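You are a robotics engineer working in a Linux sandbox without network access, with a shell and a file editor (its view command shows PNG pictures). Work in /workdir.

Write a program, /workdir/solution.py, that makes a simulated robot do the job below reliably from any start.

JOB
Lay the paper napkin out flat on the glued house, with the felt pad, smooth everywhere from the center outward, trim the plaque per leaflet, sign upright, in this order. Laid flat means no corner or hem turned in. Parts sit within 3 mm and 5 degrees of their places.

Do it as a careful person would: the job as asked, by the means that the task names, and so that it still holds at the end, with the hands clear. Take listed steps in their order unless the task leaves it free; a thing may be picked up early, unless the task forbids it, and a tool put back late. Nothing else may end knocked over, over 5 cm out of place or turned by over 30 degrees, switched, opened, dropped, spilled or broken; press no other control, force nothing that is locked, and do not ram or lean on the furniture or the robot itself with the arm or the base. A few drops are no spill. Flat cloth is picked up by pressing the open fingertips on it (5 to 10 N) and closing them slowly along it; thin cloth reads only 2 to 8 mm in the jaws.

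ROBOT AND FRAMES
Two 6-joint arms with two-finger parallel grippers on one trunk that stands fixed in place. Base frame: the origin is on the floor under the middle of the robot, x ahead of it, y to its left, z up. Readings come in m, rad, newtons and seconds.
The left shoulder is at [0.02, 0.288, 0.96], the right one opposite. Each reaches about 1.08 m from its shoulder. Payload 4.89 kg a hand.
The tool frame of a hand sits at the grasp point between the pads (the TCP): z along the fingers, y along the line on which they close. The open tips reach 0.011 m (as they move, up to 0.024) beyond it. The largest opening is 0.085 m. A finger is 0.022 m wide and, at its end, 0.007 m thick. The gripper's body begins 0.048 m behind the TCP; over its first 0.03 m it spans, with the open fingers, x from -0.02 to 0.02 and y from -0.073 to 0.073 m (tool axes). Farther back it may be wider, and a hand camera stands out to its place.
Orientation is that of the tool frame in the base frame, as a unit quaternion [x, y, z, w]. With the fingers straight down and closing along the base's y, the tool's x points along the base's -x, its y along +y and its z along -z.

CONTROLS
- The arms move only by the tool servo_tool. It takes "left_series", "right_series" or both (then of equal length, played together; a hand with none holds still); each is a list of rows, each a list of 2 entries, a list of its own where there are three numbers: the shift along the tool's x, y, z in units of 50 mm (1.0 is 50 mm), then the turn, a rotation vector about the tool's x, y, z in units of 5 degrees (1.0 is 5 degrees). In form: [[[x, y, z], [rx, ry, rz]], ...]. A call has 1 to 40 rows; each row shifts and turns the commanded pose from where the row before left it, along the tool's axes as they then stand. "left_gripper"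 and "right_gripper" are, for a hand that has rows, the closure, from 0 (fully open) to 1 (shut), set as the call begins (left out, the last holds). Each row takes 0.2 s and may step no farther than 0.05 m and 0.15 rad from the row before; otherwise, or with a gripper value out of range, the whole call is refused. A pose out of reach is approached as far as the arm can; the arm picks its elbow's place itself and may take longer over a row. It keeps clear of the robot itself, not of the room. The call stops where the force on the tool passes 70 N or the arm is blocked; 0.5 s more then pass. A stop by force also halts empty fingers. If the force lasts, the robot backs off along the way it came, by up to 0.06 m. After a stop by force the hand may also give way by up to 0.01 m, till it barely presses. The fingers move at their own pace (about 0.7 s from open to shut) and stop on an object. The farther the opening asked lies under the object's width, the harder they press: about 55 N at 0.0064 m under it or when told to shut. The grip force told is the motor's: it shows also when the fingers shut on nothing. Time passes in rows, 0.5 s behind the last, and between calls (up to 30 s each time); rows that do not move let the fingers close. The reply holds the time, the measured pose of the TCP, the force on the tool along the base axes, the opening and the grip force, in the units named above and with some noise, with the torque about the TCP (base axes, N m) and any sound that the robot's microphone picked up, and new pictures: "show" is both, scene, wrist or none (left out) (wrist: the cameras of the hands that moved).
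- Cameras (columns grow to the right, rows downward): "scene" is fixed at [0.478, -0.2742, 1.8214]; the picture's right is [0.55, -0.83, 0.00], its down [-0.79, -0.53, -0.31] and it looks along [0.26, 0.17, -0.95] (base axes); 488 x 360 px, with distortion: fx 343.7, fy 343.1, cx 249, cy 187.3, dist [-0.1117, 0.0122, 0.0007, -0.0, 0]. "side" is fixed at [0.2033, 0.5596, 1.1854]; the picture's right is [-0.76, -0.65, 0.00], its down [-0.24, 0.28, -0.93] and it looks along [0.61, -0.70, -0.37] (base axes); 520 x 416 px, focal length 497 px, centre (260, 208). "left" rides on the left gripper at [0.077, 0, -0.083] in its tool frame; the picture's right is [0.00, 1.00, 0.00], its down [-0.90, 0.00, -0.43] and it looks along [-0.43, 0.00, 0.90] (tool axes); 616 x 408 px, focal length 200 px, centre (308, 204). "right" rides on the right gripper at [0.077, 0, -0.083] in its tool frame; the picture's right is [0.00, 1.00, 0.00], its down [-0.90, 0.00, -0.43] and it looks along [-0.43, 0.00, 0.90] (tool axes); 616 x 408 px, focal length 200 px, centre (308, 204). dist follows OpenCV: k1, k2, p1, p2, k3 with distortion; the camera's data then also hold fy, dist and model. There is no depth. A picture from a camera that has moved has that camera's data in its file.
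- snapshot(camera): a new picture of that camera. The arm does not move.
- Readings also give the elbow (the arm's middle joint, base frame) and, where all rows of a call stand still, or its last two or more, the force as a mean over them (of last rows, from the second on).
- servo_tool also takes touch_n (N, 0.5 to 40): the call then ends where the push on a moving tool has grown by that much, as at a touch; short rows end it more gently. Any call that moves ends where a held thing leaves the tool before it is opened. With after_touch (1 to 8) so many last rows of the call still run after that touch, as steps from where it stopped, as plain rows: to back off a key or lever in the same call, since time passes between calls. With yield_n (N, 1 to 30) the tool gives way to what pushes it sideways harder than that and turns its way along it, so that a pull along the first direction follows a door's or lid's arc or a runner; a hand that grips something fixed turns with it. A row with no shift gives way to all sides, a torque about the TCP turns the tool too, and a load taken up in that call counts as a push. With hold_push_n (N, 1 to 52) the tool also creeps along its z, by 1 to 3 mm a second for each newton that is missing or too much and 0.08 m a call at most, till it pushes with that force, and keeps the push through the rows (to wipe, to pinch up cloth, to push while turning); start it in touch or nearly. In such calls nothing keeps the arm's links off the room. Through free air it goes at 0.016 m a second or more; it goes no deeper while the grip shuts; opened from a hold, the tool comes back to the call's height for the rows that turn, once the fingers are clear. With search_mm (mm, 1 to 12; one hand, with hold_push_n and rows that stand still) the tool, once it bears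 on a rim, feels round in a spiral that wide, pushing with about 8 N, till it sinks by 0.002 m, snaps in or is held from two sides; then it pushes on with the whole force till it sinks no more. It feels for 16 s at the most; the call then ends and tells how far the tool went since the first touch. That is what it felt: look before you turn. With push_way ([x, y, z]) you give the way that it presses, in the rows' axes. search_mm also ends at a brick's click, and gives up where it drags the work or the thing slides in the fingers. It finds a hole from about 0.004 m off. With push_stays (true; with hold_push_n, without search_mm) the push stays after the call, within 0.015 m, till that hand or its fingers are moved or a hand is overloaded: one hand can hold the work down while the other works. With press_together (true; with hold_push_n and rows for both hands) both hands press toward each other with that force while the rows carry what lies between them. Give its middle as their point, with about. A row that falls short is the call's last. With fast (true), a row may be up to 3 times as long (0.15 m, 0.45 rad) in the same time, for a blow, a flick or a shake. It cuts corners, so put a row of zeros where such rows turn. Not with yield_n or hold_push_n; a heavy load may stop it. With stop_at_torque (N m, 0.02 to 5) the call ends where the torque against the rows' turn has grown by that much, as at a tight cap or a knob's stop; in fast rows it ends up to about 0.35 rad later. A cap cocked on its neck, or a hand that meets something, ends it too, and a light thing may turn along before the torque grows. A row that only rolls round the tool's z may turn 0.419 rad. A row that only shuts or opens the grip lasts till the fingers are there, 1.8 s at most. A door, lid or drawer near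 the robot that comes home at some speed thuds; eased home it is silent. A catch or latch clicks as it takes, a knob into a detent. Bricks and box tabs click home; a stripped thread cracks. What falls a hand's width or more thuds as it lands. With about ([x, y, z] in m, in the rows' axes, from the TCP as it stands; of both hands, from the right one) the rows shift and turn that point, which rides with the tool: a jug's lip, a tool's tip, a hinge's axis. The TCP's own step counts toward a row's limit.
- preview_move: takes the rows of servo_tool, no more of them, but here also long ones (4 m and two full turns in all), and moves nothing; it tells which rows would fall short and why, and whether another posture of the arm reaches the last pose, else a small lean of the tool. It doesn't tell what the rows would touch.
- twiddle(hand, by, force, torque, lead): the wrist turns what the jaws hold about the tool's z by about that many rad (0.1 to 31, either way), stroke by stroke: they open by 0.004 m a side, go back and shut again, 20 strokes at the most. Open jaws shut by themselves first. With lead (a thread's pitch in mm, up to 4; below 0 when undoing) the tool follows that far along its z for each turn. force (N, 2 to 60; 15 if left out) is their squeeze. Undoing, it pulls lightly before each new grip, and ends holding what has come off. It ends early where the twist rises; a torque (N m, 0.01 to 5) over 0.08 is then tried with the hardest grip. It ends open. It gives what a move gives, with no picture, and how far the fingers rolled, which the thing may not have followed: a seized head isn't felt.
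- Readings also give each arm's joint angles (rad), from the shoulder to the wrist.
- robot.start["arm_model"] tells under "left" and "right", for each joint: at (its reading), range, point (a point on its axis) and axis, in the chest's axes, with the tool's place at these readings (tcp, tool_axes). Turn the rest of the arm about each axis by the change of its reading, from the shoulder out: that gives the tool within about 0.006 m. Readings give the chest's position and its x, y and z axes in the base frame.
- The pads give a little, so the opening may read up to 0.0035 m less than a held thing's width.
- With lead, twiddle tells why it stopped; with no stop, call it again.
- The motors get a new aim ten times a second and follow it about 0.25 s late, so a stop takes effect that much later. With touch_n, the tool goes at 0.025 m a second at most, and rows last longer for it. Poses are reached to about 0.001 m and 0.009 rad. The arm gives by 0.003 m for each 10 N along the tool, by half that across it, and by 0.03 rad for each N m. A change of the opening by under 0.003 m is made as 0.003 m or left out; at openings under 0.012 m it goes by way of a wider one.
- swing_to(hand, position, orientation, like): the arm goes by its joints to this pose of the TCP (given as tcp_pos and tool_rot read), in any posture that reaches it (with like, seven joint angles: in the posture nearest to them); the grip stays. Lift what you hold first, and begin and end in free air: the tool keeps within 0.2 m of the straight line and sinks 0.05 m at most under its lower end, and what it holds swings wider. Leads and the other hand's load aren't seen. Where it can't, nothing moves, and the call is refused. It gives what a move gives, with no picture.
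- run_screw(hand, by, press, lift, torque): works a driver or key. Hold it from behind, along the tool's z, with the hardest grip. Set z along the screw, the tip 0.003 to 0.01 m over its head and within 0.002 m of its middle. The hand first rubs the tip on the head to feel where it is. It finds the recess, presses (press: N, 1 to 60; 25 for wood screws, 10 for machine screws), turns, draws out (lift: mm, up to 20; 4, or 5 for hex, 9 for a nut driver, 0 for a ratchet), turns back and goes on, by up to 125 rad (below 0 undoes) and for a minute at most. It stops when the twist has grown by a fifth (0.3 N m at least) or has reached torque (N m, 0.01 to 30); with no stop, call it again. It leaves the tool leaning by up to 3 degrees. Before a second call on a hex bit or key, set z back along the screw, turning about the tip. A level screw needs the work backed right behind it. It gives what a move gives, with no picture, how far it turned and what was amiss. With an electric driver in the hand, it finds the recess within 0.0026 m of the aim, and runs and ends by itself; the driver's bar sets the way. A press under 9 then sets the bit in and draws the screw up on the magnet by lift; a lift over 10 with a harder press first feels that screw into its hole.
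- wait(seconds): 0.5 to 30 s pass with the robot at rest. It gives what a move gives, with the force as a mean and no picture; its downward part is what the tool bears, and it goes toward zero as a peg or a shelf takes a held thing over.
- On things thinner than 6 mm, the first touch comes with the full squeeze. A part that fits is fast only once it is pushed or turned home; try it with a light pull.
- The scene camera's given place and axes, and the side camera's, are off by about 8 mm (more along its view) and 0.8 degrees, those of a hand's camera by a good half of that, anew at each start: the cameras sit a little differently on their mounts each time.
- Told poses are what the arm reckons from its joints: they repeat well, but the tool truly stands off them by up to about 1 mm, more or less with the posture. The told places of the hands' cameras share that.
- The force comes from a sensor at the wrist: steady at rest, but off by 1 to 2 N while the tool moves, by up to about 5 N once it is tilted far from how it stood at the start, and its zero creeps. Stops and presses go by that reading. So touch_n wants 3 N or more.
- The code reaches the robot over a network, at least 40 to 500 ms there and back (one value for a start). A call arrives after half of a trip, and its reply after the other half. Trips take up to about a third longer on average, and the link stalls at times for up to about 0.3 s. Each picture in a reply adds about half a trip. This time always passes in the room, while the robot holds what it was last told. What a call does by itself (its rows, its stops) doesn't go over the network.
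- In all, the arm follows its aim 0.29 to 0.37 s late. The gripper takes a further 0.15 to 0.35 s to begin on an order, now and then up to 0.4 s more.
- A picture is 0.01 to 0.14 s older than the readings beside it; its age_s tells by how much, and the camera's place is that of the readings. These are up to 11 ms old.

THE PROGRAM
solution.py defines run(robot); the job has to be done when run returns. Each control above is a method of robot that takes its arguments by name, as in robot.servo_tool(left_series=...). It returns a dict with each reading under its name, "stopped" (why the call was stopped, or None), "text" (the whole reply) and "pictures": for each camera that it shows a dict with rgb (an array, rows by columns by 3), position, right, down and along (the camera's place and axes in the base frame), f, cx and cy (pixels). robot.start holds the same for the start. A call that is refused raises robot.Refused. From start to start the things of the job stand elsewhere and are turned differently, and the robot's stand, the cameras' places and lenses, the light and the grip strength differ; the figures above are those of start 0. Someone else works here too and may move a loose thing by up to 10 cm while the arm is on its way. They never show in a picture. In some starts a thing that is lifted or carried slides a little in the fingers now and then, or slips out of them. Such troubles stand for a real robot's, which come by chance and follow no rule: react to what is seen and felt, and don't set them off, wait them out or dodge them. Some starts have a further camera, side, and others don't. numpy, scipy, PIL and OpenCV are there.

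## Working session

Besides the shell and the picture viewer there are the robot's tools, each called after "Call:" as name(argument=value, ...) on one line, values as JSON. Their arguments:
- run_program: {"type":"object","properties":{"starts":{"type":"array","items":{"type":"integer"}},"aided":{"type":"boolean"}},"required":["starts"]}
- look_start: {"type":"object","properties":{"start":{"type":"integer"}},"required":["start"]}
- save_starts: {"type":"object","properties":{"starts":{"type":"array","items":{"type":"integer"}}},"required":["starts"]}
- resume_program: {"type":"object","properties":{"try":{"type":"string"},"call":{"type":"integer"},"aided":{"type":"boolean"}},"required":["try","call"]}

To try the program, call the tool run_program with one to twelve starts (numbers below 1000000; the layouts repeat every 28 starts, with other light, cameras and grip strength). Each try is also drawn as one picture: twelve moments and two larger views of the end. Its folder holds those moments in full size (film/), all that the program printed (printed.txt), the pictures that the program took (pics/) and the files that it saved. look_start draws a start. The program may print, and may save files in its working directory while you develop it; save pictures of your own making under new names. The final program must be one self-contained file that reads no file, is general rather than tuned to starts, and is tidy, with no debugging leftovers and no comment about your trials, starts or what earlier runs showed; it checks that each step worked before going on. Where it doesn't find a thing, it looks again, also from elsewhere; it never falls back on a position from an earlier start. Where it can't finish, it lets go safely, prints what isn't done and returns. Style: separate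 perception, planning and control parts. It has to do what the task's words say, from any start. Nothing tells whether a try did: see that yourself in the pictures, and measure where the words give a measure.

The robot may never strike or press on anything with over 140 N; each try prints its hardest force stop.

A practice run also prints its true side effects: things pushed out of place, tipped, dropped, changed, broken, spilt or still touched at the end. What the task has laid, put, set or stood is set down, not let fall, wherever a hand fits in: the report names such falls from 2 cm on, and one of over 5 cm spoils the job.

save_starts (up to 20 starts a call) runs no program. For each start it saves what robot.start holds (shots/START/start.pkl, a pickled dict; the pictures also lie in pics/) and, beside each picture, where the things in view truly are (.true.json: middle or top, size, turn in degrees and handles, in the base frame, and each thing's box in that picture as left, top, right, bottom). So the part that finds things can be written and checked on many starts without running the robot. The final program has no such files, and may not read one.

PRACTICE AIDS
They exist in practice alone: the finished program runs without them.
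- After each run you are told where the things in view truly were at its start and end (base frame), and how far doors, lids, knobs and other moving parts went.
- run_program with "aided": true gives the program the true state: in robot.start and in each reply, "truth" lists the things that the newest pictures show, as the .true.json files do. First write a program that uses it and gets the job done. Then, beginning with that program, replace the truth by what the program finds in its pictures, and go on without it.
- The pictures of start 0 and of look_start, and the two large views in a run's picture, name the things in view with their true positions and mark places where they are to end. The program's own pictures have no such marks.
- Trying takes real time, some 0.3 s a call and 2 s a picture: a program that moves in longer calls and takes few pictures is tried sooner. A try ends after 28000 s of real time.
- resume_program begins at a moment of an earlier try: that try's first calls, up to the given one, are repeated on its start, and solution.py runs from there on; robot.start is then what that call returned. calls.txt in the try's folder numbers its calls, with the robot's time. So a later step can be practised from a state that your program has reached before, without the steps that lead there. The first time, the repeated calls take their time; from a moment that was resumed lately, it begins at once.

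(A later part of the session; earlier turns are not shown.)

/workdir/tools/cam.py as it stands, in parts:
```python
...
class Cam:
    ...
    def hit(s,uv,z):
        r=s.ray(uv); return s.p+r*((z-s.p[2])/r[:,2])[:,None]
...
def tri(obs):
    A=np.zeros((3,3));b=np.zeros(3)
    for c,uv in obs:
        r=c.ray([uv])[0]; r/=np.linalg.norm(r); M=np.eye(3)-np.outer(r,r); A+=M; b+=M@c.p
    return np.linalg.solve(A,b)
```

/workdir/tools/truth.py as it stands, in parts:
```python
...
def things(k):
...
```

```bash
cd /workdir; cat tools/cam.py tools/truth.py tools/cal0.py; cat tools/mont.py tools/crops.py tools/up.py; cat exp/e33.py
```

```text
import json,cv2,numpy as np
np.set_printoptions(precision=4,suppress=True,linewidth=200)
class Cam:
        d=json.load(open(path.replace('.png','.json'))); s.d=d
        s.bgr=cv2.imread(path); s.p=np.array(d['position'])
        R=np.array([d['right'],d['down'],d['along']]).T
        U,_,V=np.linalg.svd(R); s.R=U@V
        s.K=np.array([[d['f'],0,d['cx']],[0,d.get('fy',d['f']),d['cy']],[0,0,1]]); s.D=np.array(d.get('dist',[0]*5),float)
    def proj(s,P):
        P=np.asarray(P,float); c=(P-s.p)@s.R
        x=c[...,0]/c[...,2]; y=c[...,1]/c[...,2]; r=x*x+y*y; k1,k2,p1,p2,k3=s.D
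        g=1+k1*r+k2*r*r+k3*r**3
        xd=x*g+2*p1*x*y+p2*(r+2*x*x); yd=y*g+p1*(r+2*y*y)+2*p2*x*y
        return np.stack([xd*s.K[0,0]+s.K[0,2],yd*s.K[1,1]+s.K[1,2]],-1)
    def ray(s,uv):
        n=cv2.undistortPoints(np.asarray(uv,float).reshape(-1,1,2),s.K,s.D).reshape(-1,2)
        return np.c_[n,np.ones(len(n))]@s.R.T
    def hit(s,uv,z):
        r=s.ray(uv); return s.p+r*((z-s.p[2])/r[:,2])[:,None]
    def ortho(s,o,u,v,w,h,res):
        a,b=np.meshgrid((np.arange(int(w/res))+.5)*res,(np.arange(int(h/res))+.5)*res)
        m=s.proj(np.array(o)+a[...,None]*np.array(u)+b[...,None]*np.array(v)).astype(np.float32)-0.5
        return cv2.remap(s.bgr,m[...,0],m[...,1],cv2.INTER_CUBIC)
def tri(obs):
    A=np.zeros((3,3));b=np.zeros(3)
    for c,uv in obs:
        r=c.ray([uv])[0]; r/=np.linalg.norm(r); M=np.eye(3)-np.outer(r,r); A+=M; b+=M@c.p
    return np.linalg.solve(A,b)
import json,glob,numpy as np
def things(k):
    out={}
    for f in sorted(glob.glob(f'/workdir/shots/{k}/pics/*.true.json')):
        for t in json.load(open(f))['things']:
            n=t['name']; key=n
            c=t.get('centre',t.get('top'))
            if n in('roof slat','flat tree'):
                for i in (1,2):
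                    key=f'{n} {i}'
                    if key not in out or np.allclose(out[key]['centre'],c,atol=0.003): break
            out.setdefault(key,t)
    return out
if __name__=='__main__':
    for k in range(28):
        T=things(k); s=f'{k:2d}'
        for n in ('plaque','paper napkin','felt pad','snowflake disc'):
            t=T.get(n); s+=f"  {n[:6]} {t['centre'][0]:.3f},{t['centre'][1]:.3f},{t.get('yaw',0):.0f}" if t else '  --'
        print(s)
import sys; sys.path.insert(0,'tools')
from cam import *
from scipy.spatial.transform import Rotation as Rot
from scipy.optimize import least_squares
from scipy.ndimage import map_coordinates, gaussian_filter1d
P='runs/004_start0/pics/'
cams=[Cam(P+f'{n:03d}_right.png') for n in (10,11,13,14,16,19)]
for c in cams: c.p0,c.R0=c.p.copy(),c.R.copy(); c.g=cv2.cvtColor(c.bgr,cv2.COLOR_BGR2GRAY).astype(np.float32)
H=np.array([(-54,-84),(54,-84),(54,24),(0,84),(-54,24)])/1e3
def apply(x):
    for c in cams: c.p=c.p0+c.R0@x[:3]; c.R=c.R0@Rot.from_rotvec(x[3:6]).as_matrix()
def W(x,q,z=0.778):
    a=x[8]; return np.c_[q@np.array([[np.cos(a),np.sin(a)],[-np.sin(a),np.cos(a)]])+x[6:8],np.full(len(q),z)]
x=np.r_[np.zeros(6),0.821,-0.078,np.radians(-92),0]
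for rng in (14,8,4,3):
    apply(x); obs=[]
    for c in cams:
        Q=[];N=[];U=[]
        for i in range(5):
            a,b=H[i],H[(i+1)%5]; A,B=W(x,np.array([a,b]))
            if np.cross(B-A,c.p-A)[2]<0: continue
            q=a+np.linspace(.08,.92,25)[:,None]*(b-a); uv=c.proj(W(x,q))
            d=uv[-1]-uv[0]; n=np.array([d[1],-d[0]])/np.linalg.norm(d)
            if n@(uv[0]-c.proj(W(x,np.zeros((1,2))))[0])<0:n=-n
            t=np.arange(-rng,rng+.01,.1); S=uv[:,None]+t[:,None]*n
            g=-np.gradient(gaussian_filter1d(map_coordinates(c.g,[S[...,1]-.5,S[...,0]-.5],order=3),6,axis=1),axis=1)
            Q+=list(q);N+=[n]*25;U+=list(uv+t[g.argmax(1)][:,None]*n)
        obs.append((np.array(Q),np.array(N),np.array(U)))
    def res(x):
        apply(x); return np.concatenate([((c.proj(W(x,Q*(1+x[9])))-U)*N).sum(1) for c,(Q,N,U) in zip(cams,obs)]+[x[:3]/0.02,x[3:6]/0.02,[x[9]/0.001]])
    x=least_squares(res,x,loss='soft_l1',f_scale=.5,x_scale=1e-3).x; r=res(x)
    print(x[:3]*1e3,np.degrees(x[3:6]),x[6:8],np.degrees(x[8]),x[9],np.median(abs(r)),r.std())
apply(x)
a=x[8]; u=np.array([np.cos(a),np.sin(a),0]); v=np.array([np.sin(a),-np.cos(a),0])
def orth(z): return [c.ortho(np.r_[x[6:8],z]-.145*u-.15*v,u,v,.29,.3,.00025) for c in cams]
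cv2.imwrite('v/a.png',np.hstack([np.median(orth(z),0).astype(np.uint8) for z in (0.758,0.765)]))
import sys,cv2,numpy as np
# mont.py out cols scale files...
out=sys.argv[1]; cols=int(sys.argv[2]); s=float(sys.argv[3]); fs=sys.argv[4:]
ims=[]
for f in fs:
    im=cv2.imread(f)
    if im is None: continue
    im=cv2.resize(im,None,fx=s,fy=s,interpolation=cv2.INTER_AREA if s<1 else cv2.INTER_CUBIC)
    cv2.putText(im,f[-34:],(4,14),0,0.45,(0,255,255),1)
    ims.append(im)
H=max(i.shape[0] for i in ims); W=max(i.shape[1] for i in ims)
rows=(len(ims)+cols-1)//cols
M=np.zeros((rows*H,cols*W,3),np.uint8)
for k,i in enumerate(ims): M[k//cols*H:k//cols*H+i.shape[0],k%cols*W:k%cols*W+i.shape[1]]=i
cv2.imwrite(out,M)
import sys,cv2,numpy as np
# crops.py out cols scale x0 y0 x1 y1 flip files
out=sys.argv[1]; cols=int(sys.argv[2]); s=float(sys.argv[3]); x0,y0,x1,y1,flip=map(int,sys.argv[4:9]); ims=[]
for f in sys.argv[9:]:
    im=cv2.imread(f)[y0:y1,x0:x1]
    if flip: im=im[::-1,::-1]
    im=cv2.resize(im,None,fx=s,fy=s,interpolation=cv2.INTER_CUBIC)
    cv2.putText(im,f.split('/')[-1],(4,14),0,0.5,(0,255,255),1); ims.append(im)
H=max(i.shape[0] for i in ims); W=max(i.shape[1] for i in ims)
rows=(len(ims)+cols-1)//cols
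M=np.zeros((rows*H,cols*W,3),np.uint8)
for k,i in enumerate(ims): M[k//cols*H:k//cols*H+i.shape[0],k%cols*W:k%cols*W+i.shape[1]]=i
cv2.imwrite(out,M)
import sys,cv2
# up.py src dst scale [x0 y0 x1 y1]
im=cv2.imread(sys.argv[1]); s=float(sys.argv[3])
if len(sys.argv)>4:
    x0,y0,x1,y1=map(int,sys.argv[4:8]); im=im[y0:y1,x0:x1]
cv2.imwrite(sys.argv[2],cv2.resize(im,None,fx=s,fy=s,interpolation=cv2.INTER_CUBIC))
def run(robot):
    b=Bot(robot); h='left'; b.servo(h,[Z])
    PL,A=np.array([0.765,0.012]),-92; R=down(A+90)
    b.go(h,[([PL[0],PL[1]+0.05,0.84],R)],step=0.02)
    hold2(b,'right',PL+rot2(A)@[0.028,-0.020],0.778,down(A,-55),50,6)
    brief(b.snap('right'),PL,A,'held')
    for a,e in (((-5,-13),(-42,-13)),((-5,-13),(-42,-61)),((-5,-13),(-33,30)),((-5,-13),(-10,55)),((-5,-13),(-10,-61))):
        if not rub(b,h,PL,A,a,e,R,3,0.8055,v=20): break
    unhold(b,'right'); brief(b.snap('right'),PL,A,'free')
```

View /workdir/start0/pics/000_scene.png

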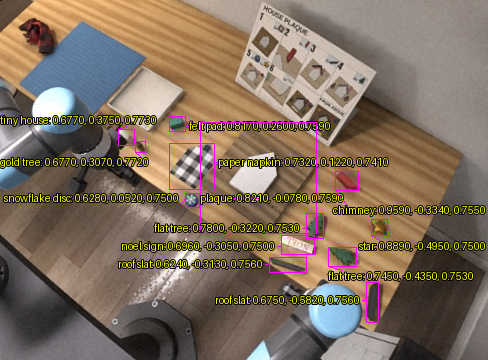

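```bash
cd /workdir; ls shots/0 shots/0/pics runs/043_start5 | head -40; python3 tools/mont.py v/a.png 2 1.3 shots/0/pics/*.png; python3 - <<'E'
import pickle
s=pickle.load(open('shots/0/start.pkl','rb'))
print(s.keys())
import json
print(json.dumps(s['arm_model'],default=str)[:2500])
print(json.load(open('shots/0/pics/000_scene.true.json')))
E
```

```text
runs/043_start5:
calls.txt
film
film.png
pics
printed.txt
solution.py

shots/0:
pics
start.pkl

shots/0/pics:
000_left.json
000_left.png
000_left.true.json
000_right.json
000_right.png
000_right.true.json
000_scene.json
000_scene.png
000_scene.true.json
000_side.json
000_side.png
000_side.true.json
dict_keys(['stopped', 'text', 'clock', 'left_tcp_pos', 'left_tool_rot', 'left_ft_force', 'left_wrist_torque', 'left_width', 'left_finger_force', 'left_joint angles', 'left_elbow', 'right_tcp_pos', 'right_tool_rot', 'right_ft_force', 'right_wrist_torque', 'right_width', 'right_finger_force', 'right_joint angles', 'right_elbow', 'chest position', 'chest axes', 'pictures', 'arm_model'])
{"left": {"at": [0.29409, 0.14504, 0.0, 1.5975, 1.74393, 1.5701, 0.29496], "range": [[-2.96706, 2.96706], [-1.65806, 1.95477], [0.0, 0.0], [0.03491, 2.86234], [-1.15192, 4.76475], [-2.96706, 2.96706], [-3.05433, 3.05433]], "point": [[0.06, 0.42, 0.0], [0.02, 0.2879, 0.0], [0.02, 0.2879, 0.0], [0.1167, 0.3955, 0.4205], [0.4864, 0.2836, 0.3536], [0.4496, 0.162, 0.3536], [0.5454, 0.1329, 0.2537]], "axis": [[0.0, 0.0, -1.0], [0.2898, 0.9571, 0.0], [0.0, 0.0, 0.0], [0.2898, 0.9571, 0.0], [-0.2898, -0.9571, 0.0], [0.9571, -0.2898, 0.0015], [-0.0013, 0.001, 1.0]], "slides": [false, false, false, false, false, false, false], "tcp": [0.5456, 0.1328, 0.1117], "tool_axes": [[-1.0, -0.001, -0.0013], [-0.001, 1.0, -0.001], [0.0013, -0.001, -1.0]]}, "right":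 {"at": [-0.2234, -0.02042, 0.0, 1.93522, 1.9148, 1.57132, -0.22305], "range": [[-2.96706, 2.96706], [-1.65806, 1.95477], [0.0, 0.0], [0.03491, 2.86234], [-1.15192, 4.76475], [-2.96706, 2.96706], [-3.05433, 3.05433]], "point": [[0.06, -0.42, 0.0], [0.0906, -0.2854, 0.0], [0.0906, -0.2854, 0.0], [0.0531, -0.4113, 0.4249], [0.413, -0.493, 0.2926], [0.4411, -0.3692, 0.2926], [0.5386, -0.3913, 0.1926]], "axis": [[0.0, 0.0, 1.0], [0.2215, 0.9752, 0.0], [0.0, 0.0, 0.0], [0.2215, 0.9752, 0.0], [-0.2215, -0.9752, 0.0], [-0.9752, 0.2215, 0.0002], [-0.0003, -0.0004, -1.0]], "slides": [false, false, false, false, false, false, false], "tcp": [0.5385, -0.3914, 0.0506], "tool_axes": [[-1.0, 0.0003, 0.0003], [0.0003, 1.0, -0.0004], [-0.0003, -0.0004, -1.0]]}}
{'time_s': 0.0, 'things': [{'name': 'paper napkin', 'centre': [0.732, 0.122, 0.741], 'corners': [[0.664, 0.068, 0.74], [0.832, 0.122, 0.74], [0.832, 0.122, 0.74], [0.664, 0.176, 0.74]], 'top_z': 0.743, 'own_corners': [[0.664, 0.176, 0.74], [0.664, 0.068, 0.74], [0.772, 0.068, 0.74], [0.772, 0.176, 0.741]], 'lies_open': 1.0, 'box': [169, 143, 214, 189]}, {'name': 'glued house', 'top': [0.809, -0.078, 0.778], 'size': [0.108, 0.145], 'yaw': -92.0}, {'name': 'felt pad', 'centre': [0.817, 0.26, 0.759], 'size': [0.05, 0.03, 0.039], 'yaw': 142.0, 'tilt': 0, 'foot_top_z': [0.74, 0.779], 'box': [169, 116, 185, 131]}, {'name': 'plaque', 'centre': [0.821, -0.078, 0.759], 'size': [0.27, 0.28, 0.038], 'yaw': -92.0, 'tilt': 0, 'foot_top_z': [0.74, 0.778], 'box': [200, 122, 316, 233]}, {'name': 'roof slat', 'centre': [0.624, -0.313, 0.756], 'size': [0.115, 0.014, 0.032], 'yaw': -74.0, 'tilt': 0, 'foot_top_z': [0.74, 0.772], 'box': [269, 257, 306, 272]}, {'name': 'roof slat', 'centre': [0.675, -0.582, 0.756], 'size': [0.115, 0.014, 0.032], 'yaw':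 -158.0, 'tilt': 0, 'foot_top_z': [0.74, 0.772], 'box': [366, 282, 378, 322]}, {'name': 'chimney', 'centre': [0.959, -0.334, 0.755], 'size': [0.022, 0.077, 0.03], 'yaw': -16.0, 'tilt': 0, 'foot_top_z': [0.74, 0.77], 'box': [335, 171, 358, 190]}, {'name': 'flat tree', 'centre': [0.78, -0.322, 0.753], 'size': [0.05, 0.082, 0.026], 'yaw': -85.0, 'tilt': 0, 'foot_top_z': [0.74, 0.766], 'box': [306, 213, 323, 238]}, {'name': 'flat tree', 'centre': [0.745, -0.435, 0.753], 'size': [0.05, 0.082, 0.026], 'yaw': 5.0, 'tilt': 0, 'foot_top_z': [0.74, 0.766], 'box': [328, 247, 356, 266]}, {'name': 'star', 'centre': [0.889, -0.495, 0.75], 'size': [0.049, 0.047, 0.02], 'yaw': -143.0, 'tilt': 0, 'foot_top_z': [0.74, 0.76], 'box': [371, 219, 387, 235]}, {'name': 'snowflake disc', 'centre': [0.628, 0.052, 0.75], 'size': [0.042, 0.042, 0.02], 'yaw': 174.0, 'tilt': 0, 'foot_top_z': [0.74, 0.76], 'box': [185, 193, 199, 207]}, {'name': 'noel sign', 'centre': [0.696, -0.305, 0.75], 'size': [0.1, 0.026, 0.02], 'yaw': 103.0, 'tilt': 0, 'foot_top_z': [0.74, 0.76], 'box': [281, 235, 314, 254]}, {'name': 'gold tree', 'centre': [0.677, 0.307, 0.772], 'size': [0.025, 0.025, 0.065], 'yaw': -180.0, 'tilt': 0, 'foot_top_z': [0.74, 0.805], 'box': [135, 141, 145, 152]}, {'name': 'tiny house', 'centre': [0.677, 0.375, 0.773], 'size': [0.044, 0.02, 0.066], 'yaw': -84.0, 'tilt': 0, 'foot_top_z': [0.74, 0.806], 'box': [118, 129, 134, 145]}]}
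```

View /workdir/v/a.png

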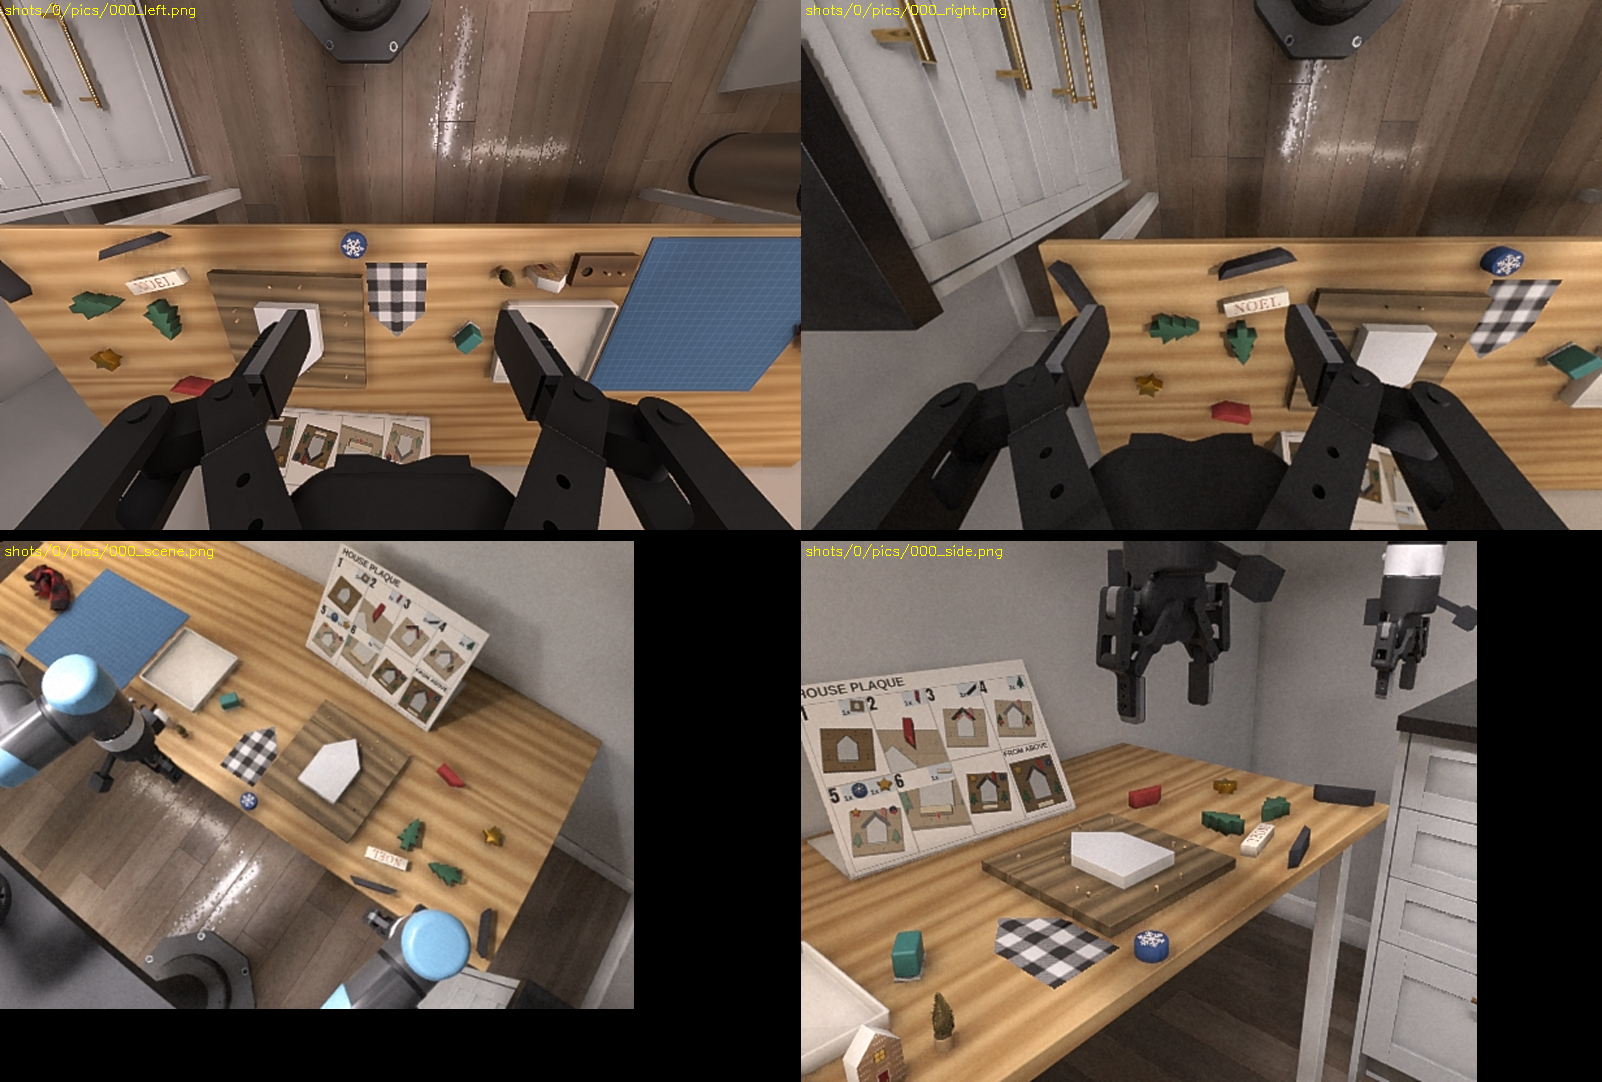

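```bash
cd /workdir; python3 - <<'E'
import sys; sys.path.insert(0,'tools')
from truth import things
import numpy as np
for k in range(28):
    T=things(k); s=f'{k:2d}'
    for n,a in (('plaque','PL'),('chimney','ch'),('roof slat 1','s'),('roof slat 2','s'),('flat tree 1','t'),('flat tree 2','t'),('star','*'),('snowflake disc','d'),('noel sign','N'),('felt pad','p')):
        t=T.get(n); s+=f" {a} {t['centre'][0]*100:.0f},{t['centre'][1]*100:.0f},{t.get('yaw',0):.0f}" if t else f' {a} --'
    print(s)
E
```

```text
 0 PL 82,-8,-92 ch 96,-33,-16 s 62,-31,-74 s 68,-58,-158 t 78,-32,-85 t 74,-44,5 * 89,-50,-143 d 63,5,174 N 70,-30,103 p 82,26,142
 1 PL 80,-0,-95 ch 64,-36,-8 s 87,-26,80 s 72,-48,167 t 77,-24,-72 t 73,-35,28 * 67,-21,-96 d 72,31,-100 N 95,-40,171 p 86,27,-132
 2 PL 86,2,2 ch 80,-34,107 s 68,-9,-69 s 81,-24,-81 t 71,-22,178 t 99,-26,-16 * 86,-42,-19 d 62,19,-41 N 69,-43,131 p 90,28,34
 3 PL 78,1,-89 ch 67,-19,4 s 83,-33,160 s 72,-40,-58 t 77,-22,-179 t 93,-20,-35 * 84,-43,75 d 64,36,94 N 68,-49,178 p 90,37,14
 4 PL 81,-0,-91 ch 68,-47,59 s 64,-24,111 s 80,-45,-83 t 93,-21,-66 t 89,-33,125 * 69,-37,-150 d 66,34,-132 N 75,-26,-117 p 80,33,149
 5 PL 76,1,-92 ch 71,-35,-44 s 63,-21,-87 s 78,-46,-169 t 77,-19,-178 t 88,-36,95 * 88,-20,-171 d 73,33,167 N 69,-20,-87 p 85,35,143
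 6 PL 79,2,-91 ch 84,-45,-145 s 71,-26,-85 s 68,-41,-92 t 82,-19,85 t 63,-36,178 * 99,-17,5 d 82,32,162 N 93,-37,-169 p 87,22,81
 7 PL 83,-11,2 ch 77,-50,-123 s 69,-45,78 s 77,-59,-19 t 92,-35,-61 t 80,-42,94 * 83,-33,-174 d 72,22,92 N 74,-33,-93 p 82,24,-115
 8 PL 79,0,-90 ch 72,-30,-180 s 94,-25,132 s 87,-41,-168 t 77,-20,175 t 78,-30,-1 * 65,-29,-20 d 91,20,-117 N 68,-18,-20 p 79,36,-101
 9 PL 85,-0,176 ch 88,-44,113 s 67,-21,-166 s 69,-30,141 t 79,-23,-167 t 96,-32,-169 * 93,-23,-90 d 67,33,-127 N 66,3,-73 p 76,32,109
10 PL 83,-1,86 ch 74,-38,-91 s 77,-26,70 s 68,-46,-169 t 88,-28,-75 t 86,-44,-122 * 66,-36,80 d 64,30,93 N 69,-25,-94 p 86,24,-116
11 PL 79,-4,-89 ch 68,-51,-179 s 64,-28,-102 s 90,-45,148 t 77,-26,-176 t 88,-25,-179 * 64,-42,-101 d 66,28,-62 N 71,-35,95 p 90,30,-116
12 PL 80,0,-94 ch 92,-20,-41 s 81,-45,177 s 70,-43,95 t 94,-33,-157 t 79,-25,-139 * 61,-23,132 d 74,31,162 N 70,-22,101 p 86,34,-152
13 PL 78,1,-86 ch 80,-35,78 s 64,-25,-80 s 92,-35,154 t 79,-22,-169 t 68,-48,-99 * 91,-27,-108 d 62,24,60 N 71,-25,-97 p 67,34,-82
14 PL 84,-3,-88 ch 94,-28,137 s 69,-27,-79 s 82,-45,-75 t 81,-29,170 t 97,-48,124 * 93,-37,-28 d 79,31,162 N 74,-25,86 p 89,32,139
15 PL 86,-4,-90 ch 87,-50,178 s 92,-25,162 s 69,-35,-89 t 75,-36,-1 t 90,-33,83 * 80,-24,-163 d 74,27,-21 N 77,-54,-13 p 95,25,-100
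16 PL 79,2,-90 ch 71,-47,84 s 63,-18,91 s 64,-34,-80 t 84,-24,-54 t 84,-39,-154 * 72,-30,171 d 65,34,54 N 69,-20,-65 p 78,35,2
17 PL 77,-3,-86 ch 66,-41,-56 s 71,-25,-112 s 73,-51,154 t 82,-26,-63 t 75,-40,14 * 90,-40,70 d 76,26,-127 N 91,-26,-100 p 83,25,36
18 PL 79,0,-92 ch 65,-22,22 s 83,-40,-76 s 67,-38,87 t 84,-20,-179 t 74,-33,175 * 73,-43,-38 d 79,31,-27 N 70,-22,-88 p 90,24,82
19 PL 82,0,-89 ch 76,-29,-68 s 64,-22,-93 s 67,-36,-64 t 91,-37,-95 t 68,-48,105 * 72,-21,10 d 71,33,-77 N 87,-24,-44 p 91,24,-81
20 PL 82,1,-90 ch 78,-22,123 s 65,-23,-97 s 80,-47,31 t 87,-22,30 t 86,-36,-121 * 73,-36,-21 d 68,35,-62 N 70,-24,-80 p 90,33,151
21 PL 80,1,85 ch 73,-38,113 s 65,-22,-89 s 61,-24,88 t 77,-21,-3 t 92,-34,146 * 87,-24,176 d 67,32,97 N 70,-22,-85 p 74,33,95
22 PL 78,1,-90 ch 89,-32,110 s 83,-39,14 s 80,-24,-89 t 90,-20,147 t 67,-45,-109 * 81,-47,-57 d 70,32,-5 N 71,-20,175 p 63,21,104
23 PL 80,-0,-85 ch 91,-27,-162 s 64,-23,-97 s 79,-44,-64 t 77,-24,-174 t 66,-35,-1 * 78,-33,69 d 72,31,142 N 70,-24,-85 p 89,23,-131
24 PL 78,-4,-85 ch 65,-48,3 s 66,-26,-90 s 71,-38,-160 t 74,-28,106 t 91,-28,-114 * 90,-37,54 d 73,30,67 N 77,-49,-103 p 86,28,92
25 PL 85,-4,-90 ch 84,-48,150 s 66,-18,-81 s 96,-28,-161 t 76,-23,101 t 87,-36,-62 * 68,-43,2 d 65,29,11 N 74,-32,-6 p 72,28,-121
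26 PL 82,-1,-88 ch 80,-39,-137 s 64,-6,-104 s 70,-20,174 t 93,-20,-95 t 73,-48,88 * 83,-24,-151 d 68,34,-68 N 72,-28,-4 p 93,18,16
27 PL 80,-0,-95 ch 88,-22,161 s 68,-46,-161 s 75,-37,0 t 78,-23,-2 t 83,-44,-176 * 63,-24,-8 d 78,36,-49 N 71,-26,-102 p 89,34,57
```

```bash
cd /workdir; python3 tools/mont.py v/a.png 4 0.95 $(for k in 1 2 7 9 10 14 15 21 25 26 33 38; do echo shots/$k/pics/000_scene.png; done); python3 tools/crops.py v/b.png 3 1.0 0 100 616 408 0 $(for k in 1 2 7 9 10 14 15 21 25 26 33 38; do echo shots/$k/pics/000_right.png; done)
```

```text
(no output)
```

View /workdir/v/a.png

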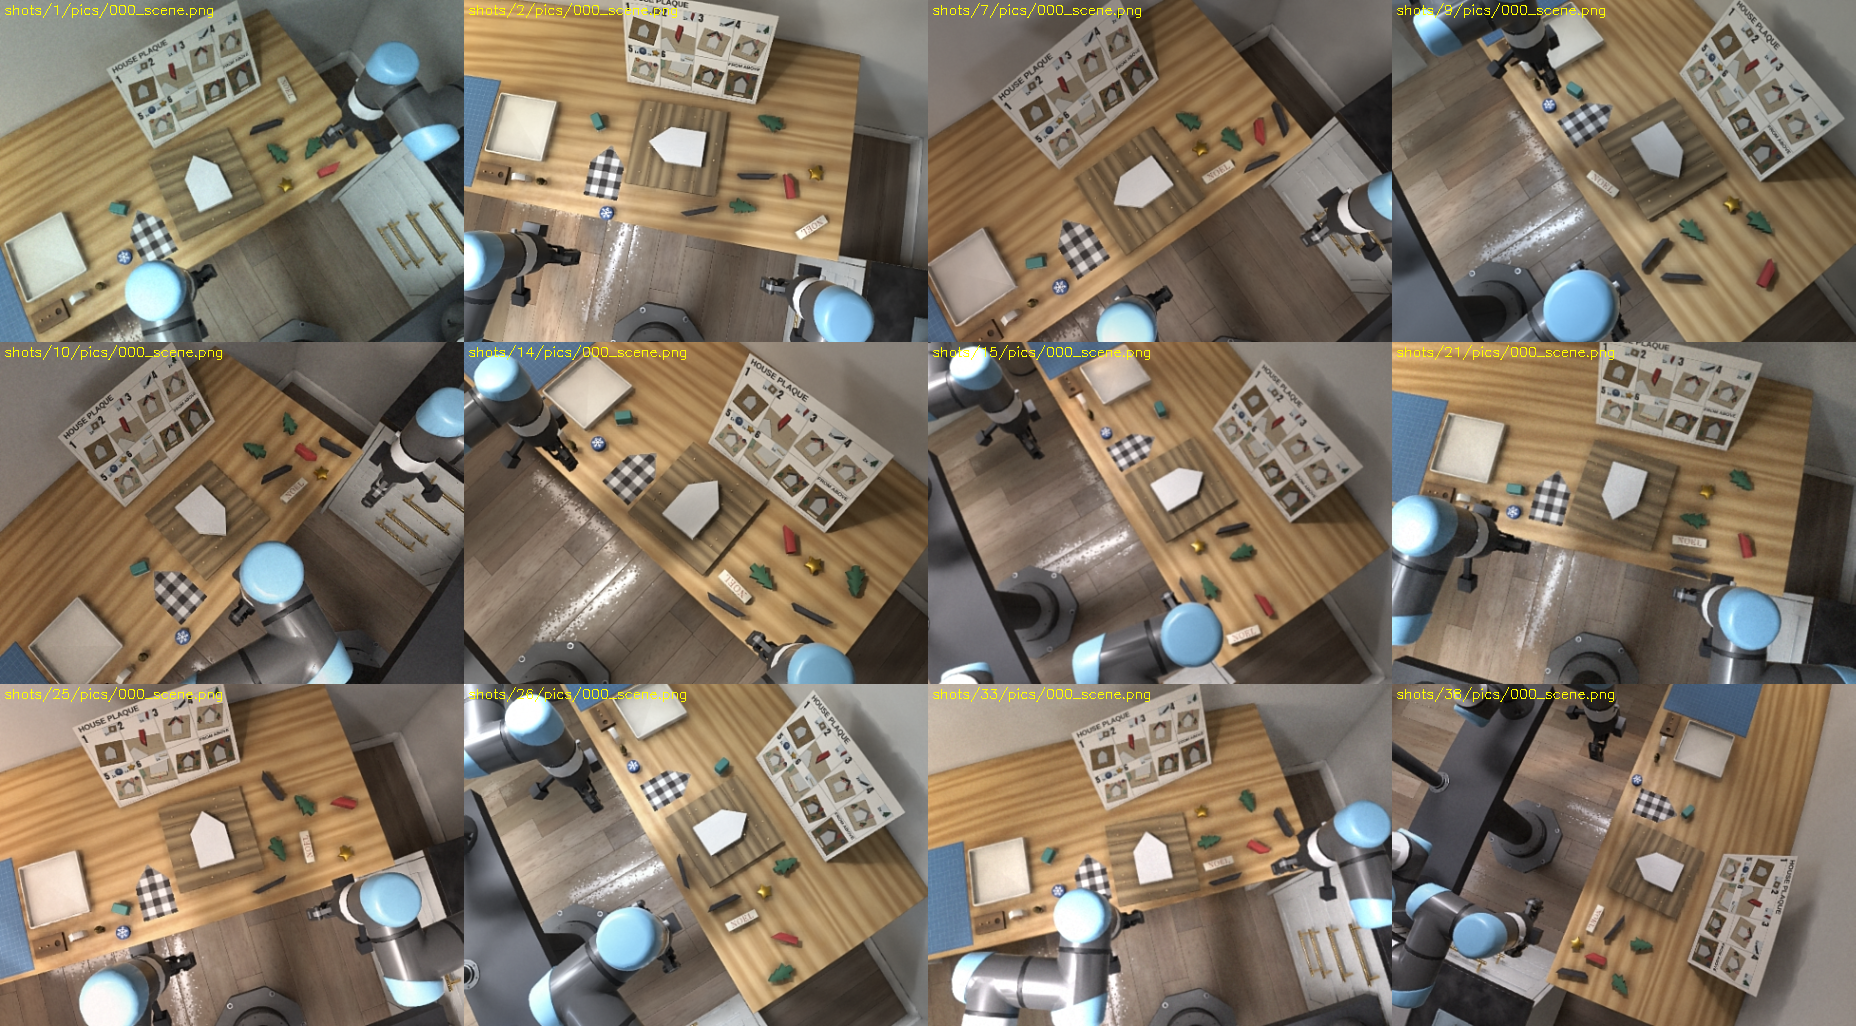

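View /workdir/v/b.png

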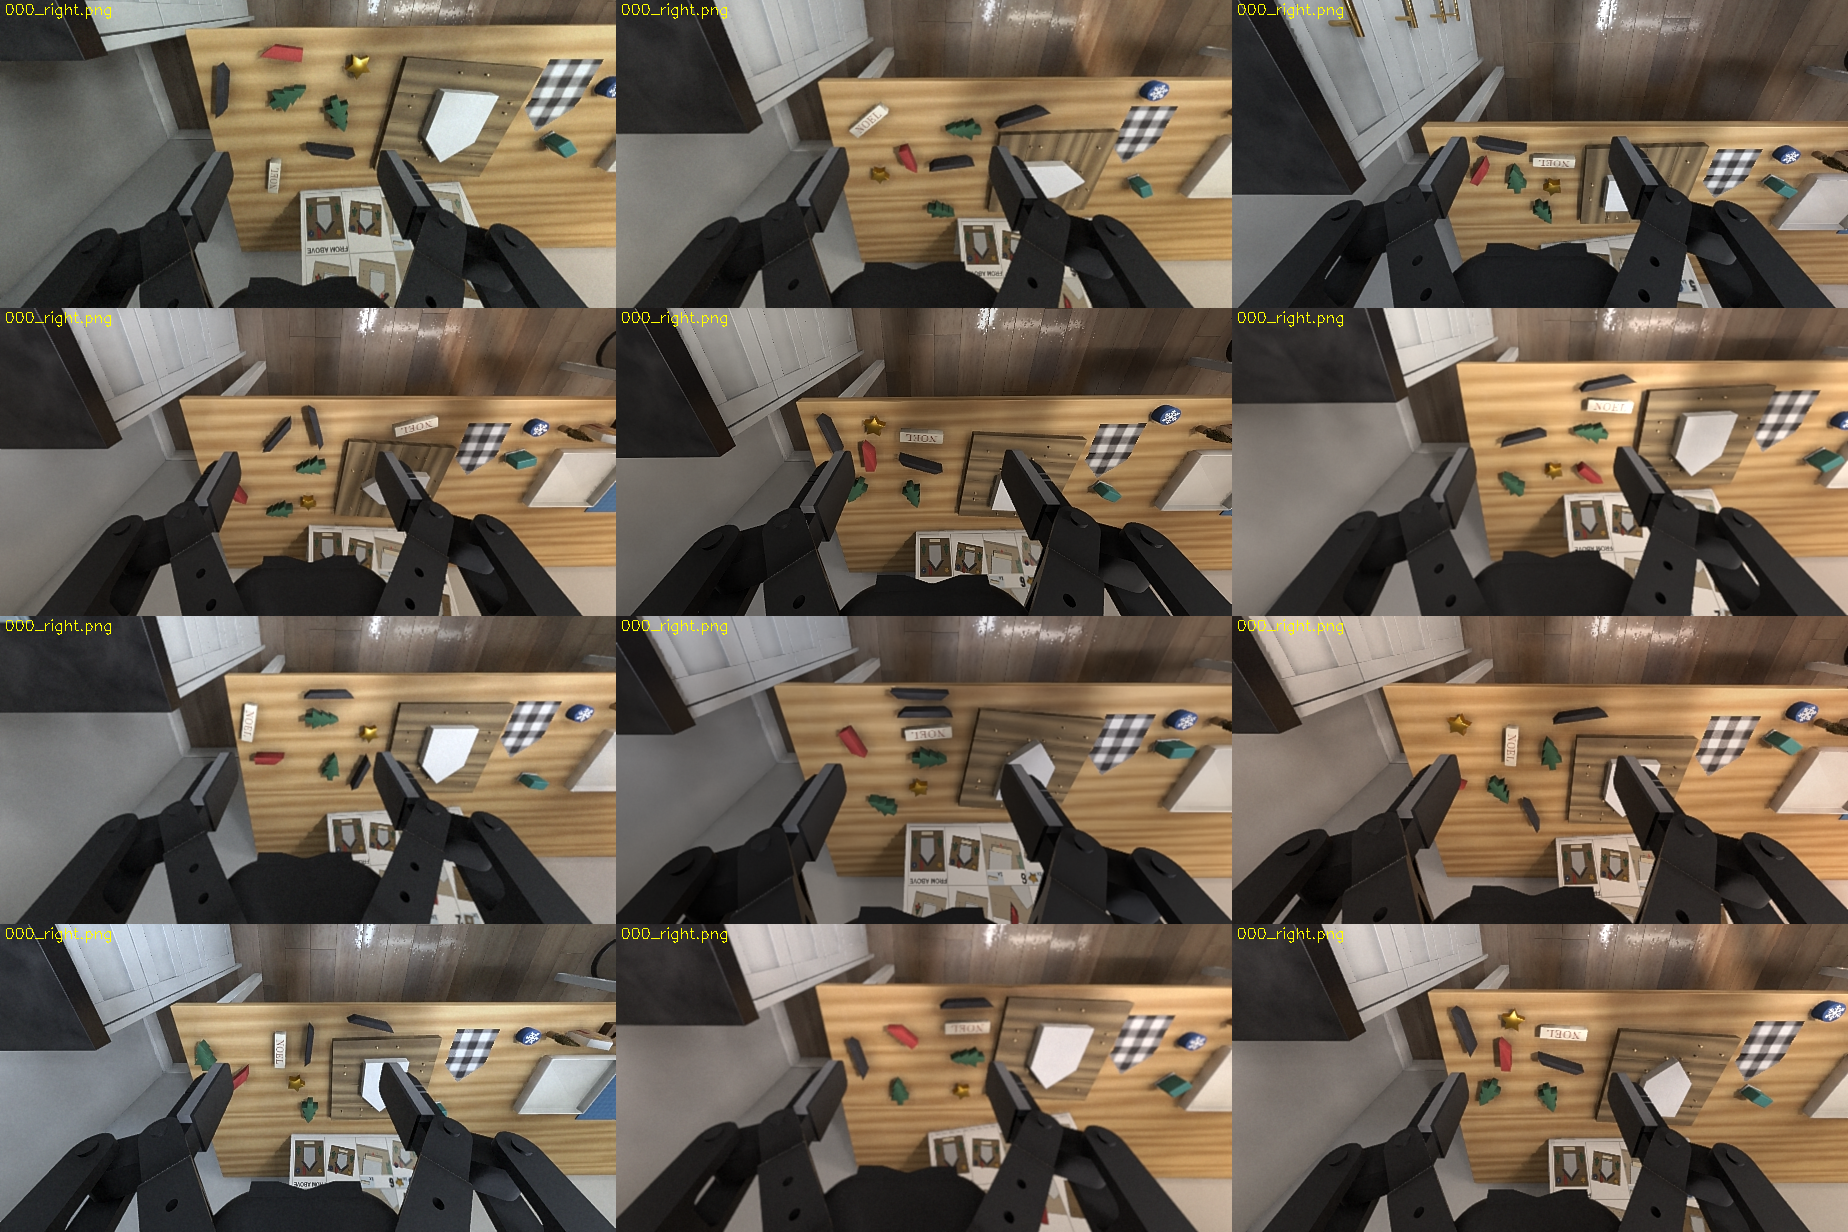

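```bash
cd /workdir; cat shots/0/pics/000_right.json; echo; python3 - <<'E'
import pickle,numpy as np
s=pickle.load(open('shots/0/start.pkl','rb'))
p=s['pictures']['right']; print({k:v for k,v in p.items() if k!='rgb'}, type(s['right_tcp_pos']), s['right_tool_rot'])
print({tuple(np.round(pickle.load(open(f'shots/{k}/start.pkl','rb'))['chest position'],3)) for k in range(40)})
print([k for k in range(40) if 'side' in pickle.load(open(f'shots/{k}/start.pkl','rb'))['pictures']])
E
python3 tools/mont.py v/a.png 3 1.2 $(ls shots/*/pics/000_side.png | head -6)
```

```text
{"position": [0.4622, -0.3903, 1.0936], "right": [0.0016, 1.0, 0.0007], "down": [0.9036, -0.0017, 0.4282], "along": [0.4282, -0.0001, -0.9036], "f": 200.3, "cx": 308.0, "cy": 204.0, "age_s": 0.028}
{'position': array([ 0.4622, -0.3903,  1.0936]), 'right': array([1.6e-03, 1.0e+00, 7.0e-04]), 'down': array([ 0.9036, -0.0017,  0.4282]), 'along': array([ 4.282e-01, -1.000e-04, -9.036e-01]), 'f': 200.3, 'cx': 308.0, 'cy': 204.0, 'age_s': 0.028} <class 'list'> [0.0, 1.0, 0.0, 0.0]
{(np.float64(-0.0), np.float64(0.0), np.float64(0.96))}
[0, 1, 2, 3, 4, 5, 6, 7, 8, 9, 10, 11, 12, 13, 14, 15, 16, 17, 18, 19, 20, 21, 22, 23, 24, 25, 26, 27, 28, 29, 30, 31, 32, 33, 34, 35, 36, 37, 38, 39]
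```

View /workdir/v/a.png

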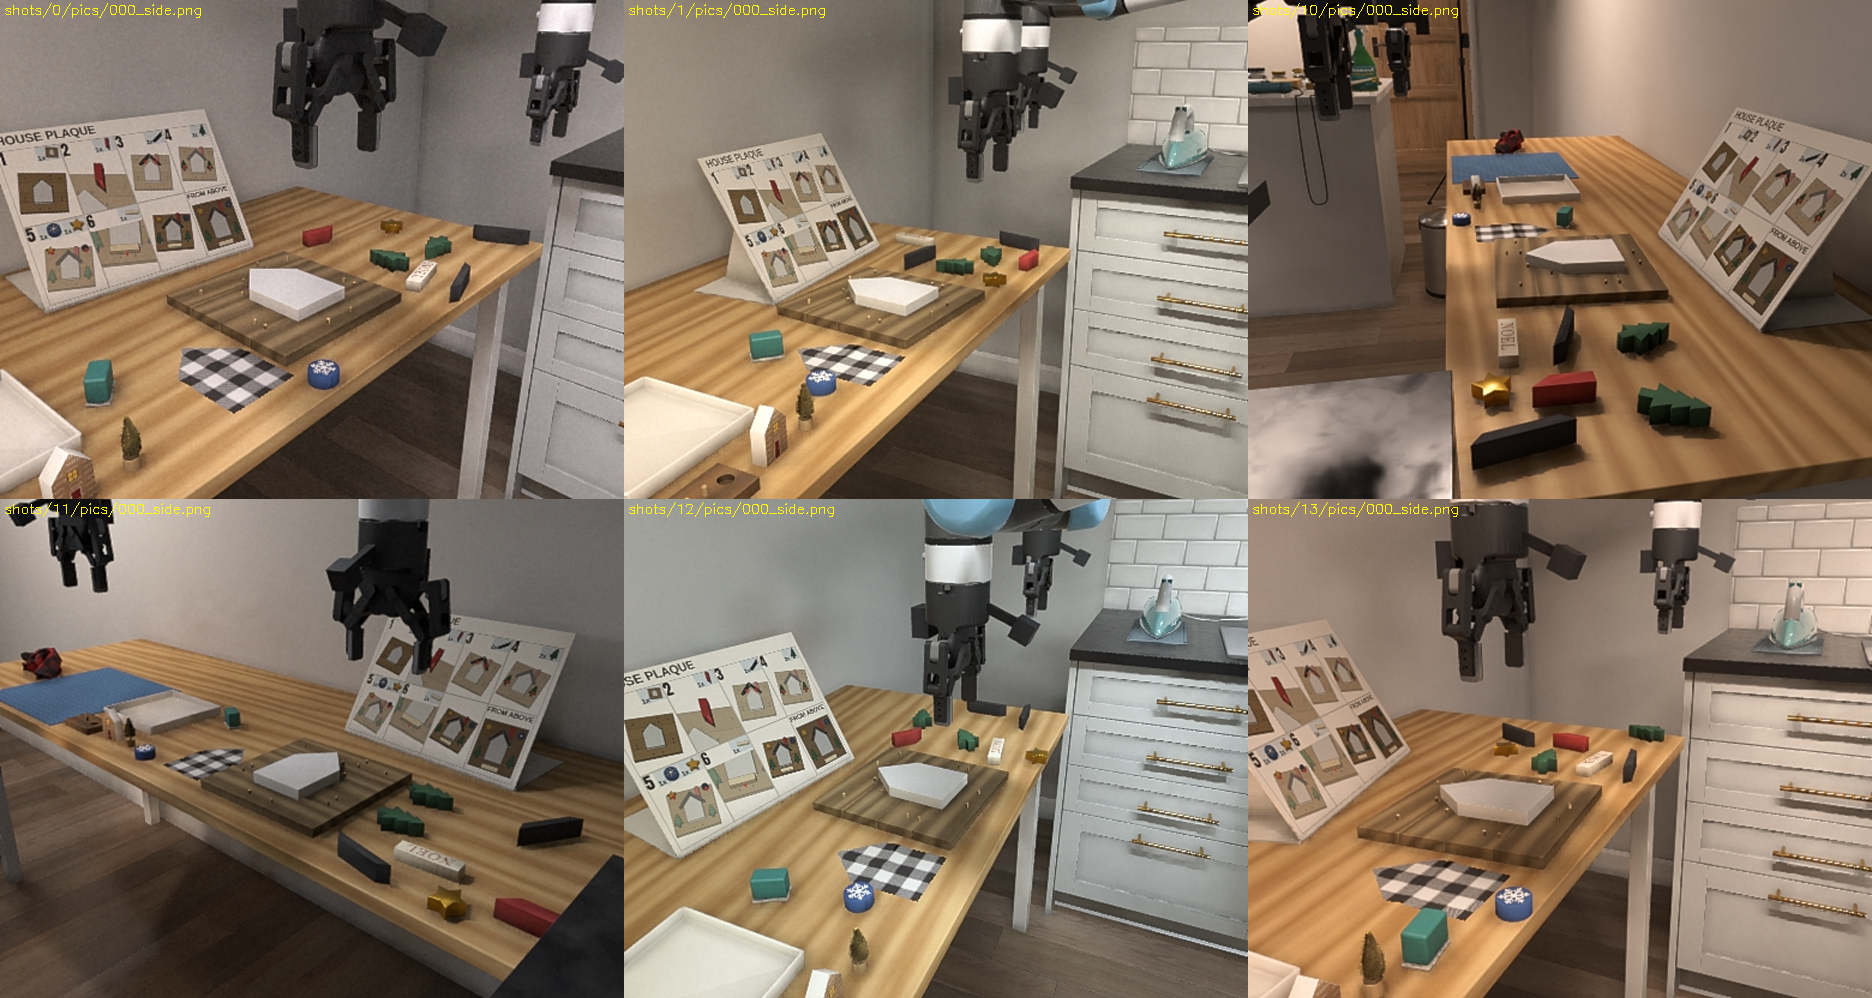

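```bash
cd /workdir; python3 - <<'E'
import sys; sys.path.insert(0,'tools')
from cam import *
c=lambda k,n:Cam(f'shots/{k}/pics/000_{n}.png')
print(tri([(c(0,'side'),(551/1.2,165/1.2)),(c(0,'right'),(108,243))]))
print(tri([(c(1,'side'),((1072-624)/1.2,178/1.2)),(c(1,'right'),(92,158))]))
print(tri([(c(10,'side'),((1451-1248)/1.2,371/1.2)),(c(10,'right'),(732-616,440-308+100))]))
for k,uv in ((2,(752-616,233)),(7,(1358-1232,293)),(9,(108,448-208)),(14,(1312-1232,402-208)),(15,(178,710-516)),(21,(682-616,735-516)),(25,(1323-1232,735-516)),(26,(97,1048-824)),(33,(706-616,1018-824))):
    print(k,c(k,'right').hit([uv],0.92))
E
```

```text
[ 0.5992 -0.6164  0.9079]
[ 0.6211 -0.5592  0.9068]
[ 0.6138 -0.5411  0.8974]
2 [[ 0.6153 -0.5445  0.92  ]]
7 [[ 0.6461 -0.6215  0.92  ]]
9 [[ 0.6116 -0.5394  0.92  ]]
14 [[ 0.6659 -0.7011  0.92  ]]
15 [[ 0.6605 -0.5847  0.92  ]]
21 [[ 0.6151 -0.5416  0.92  ]]
25 [[ 0.6105 -0.541   0.92  ]]
26 [[ 0.609  -0.5446  0.92  ]]
33 [[ 0.5976 -0.5888  0.92  ]]
```

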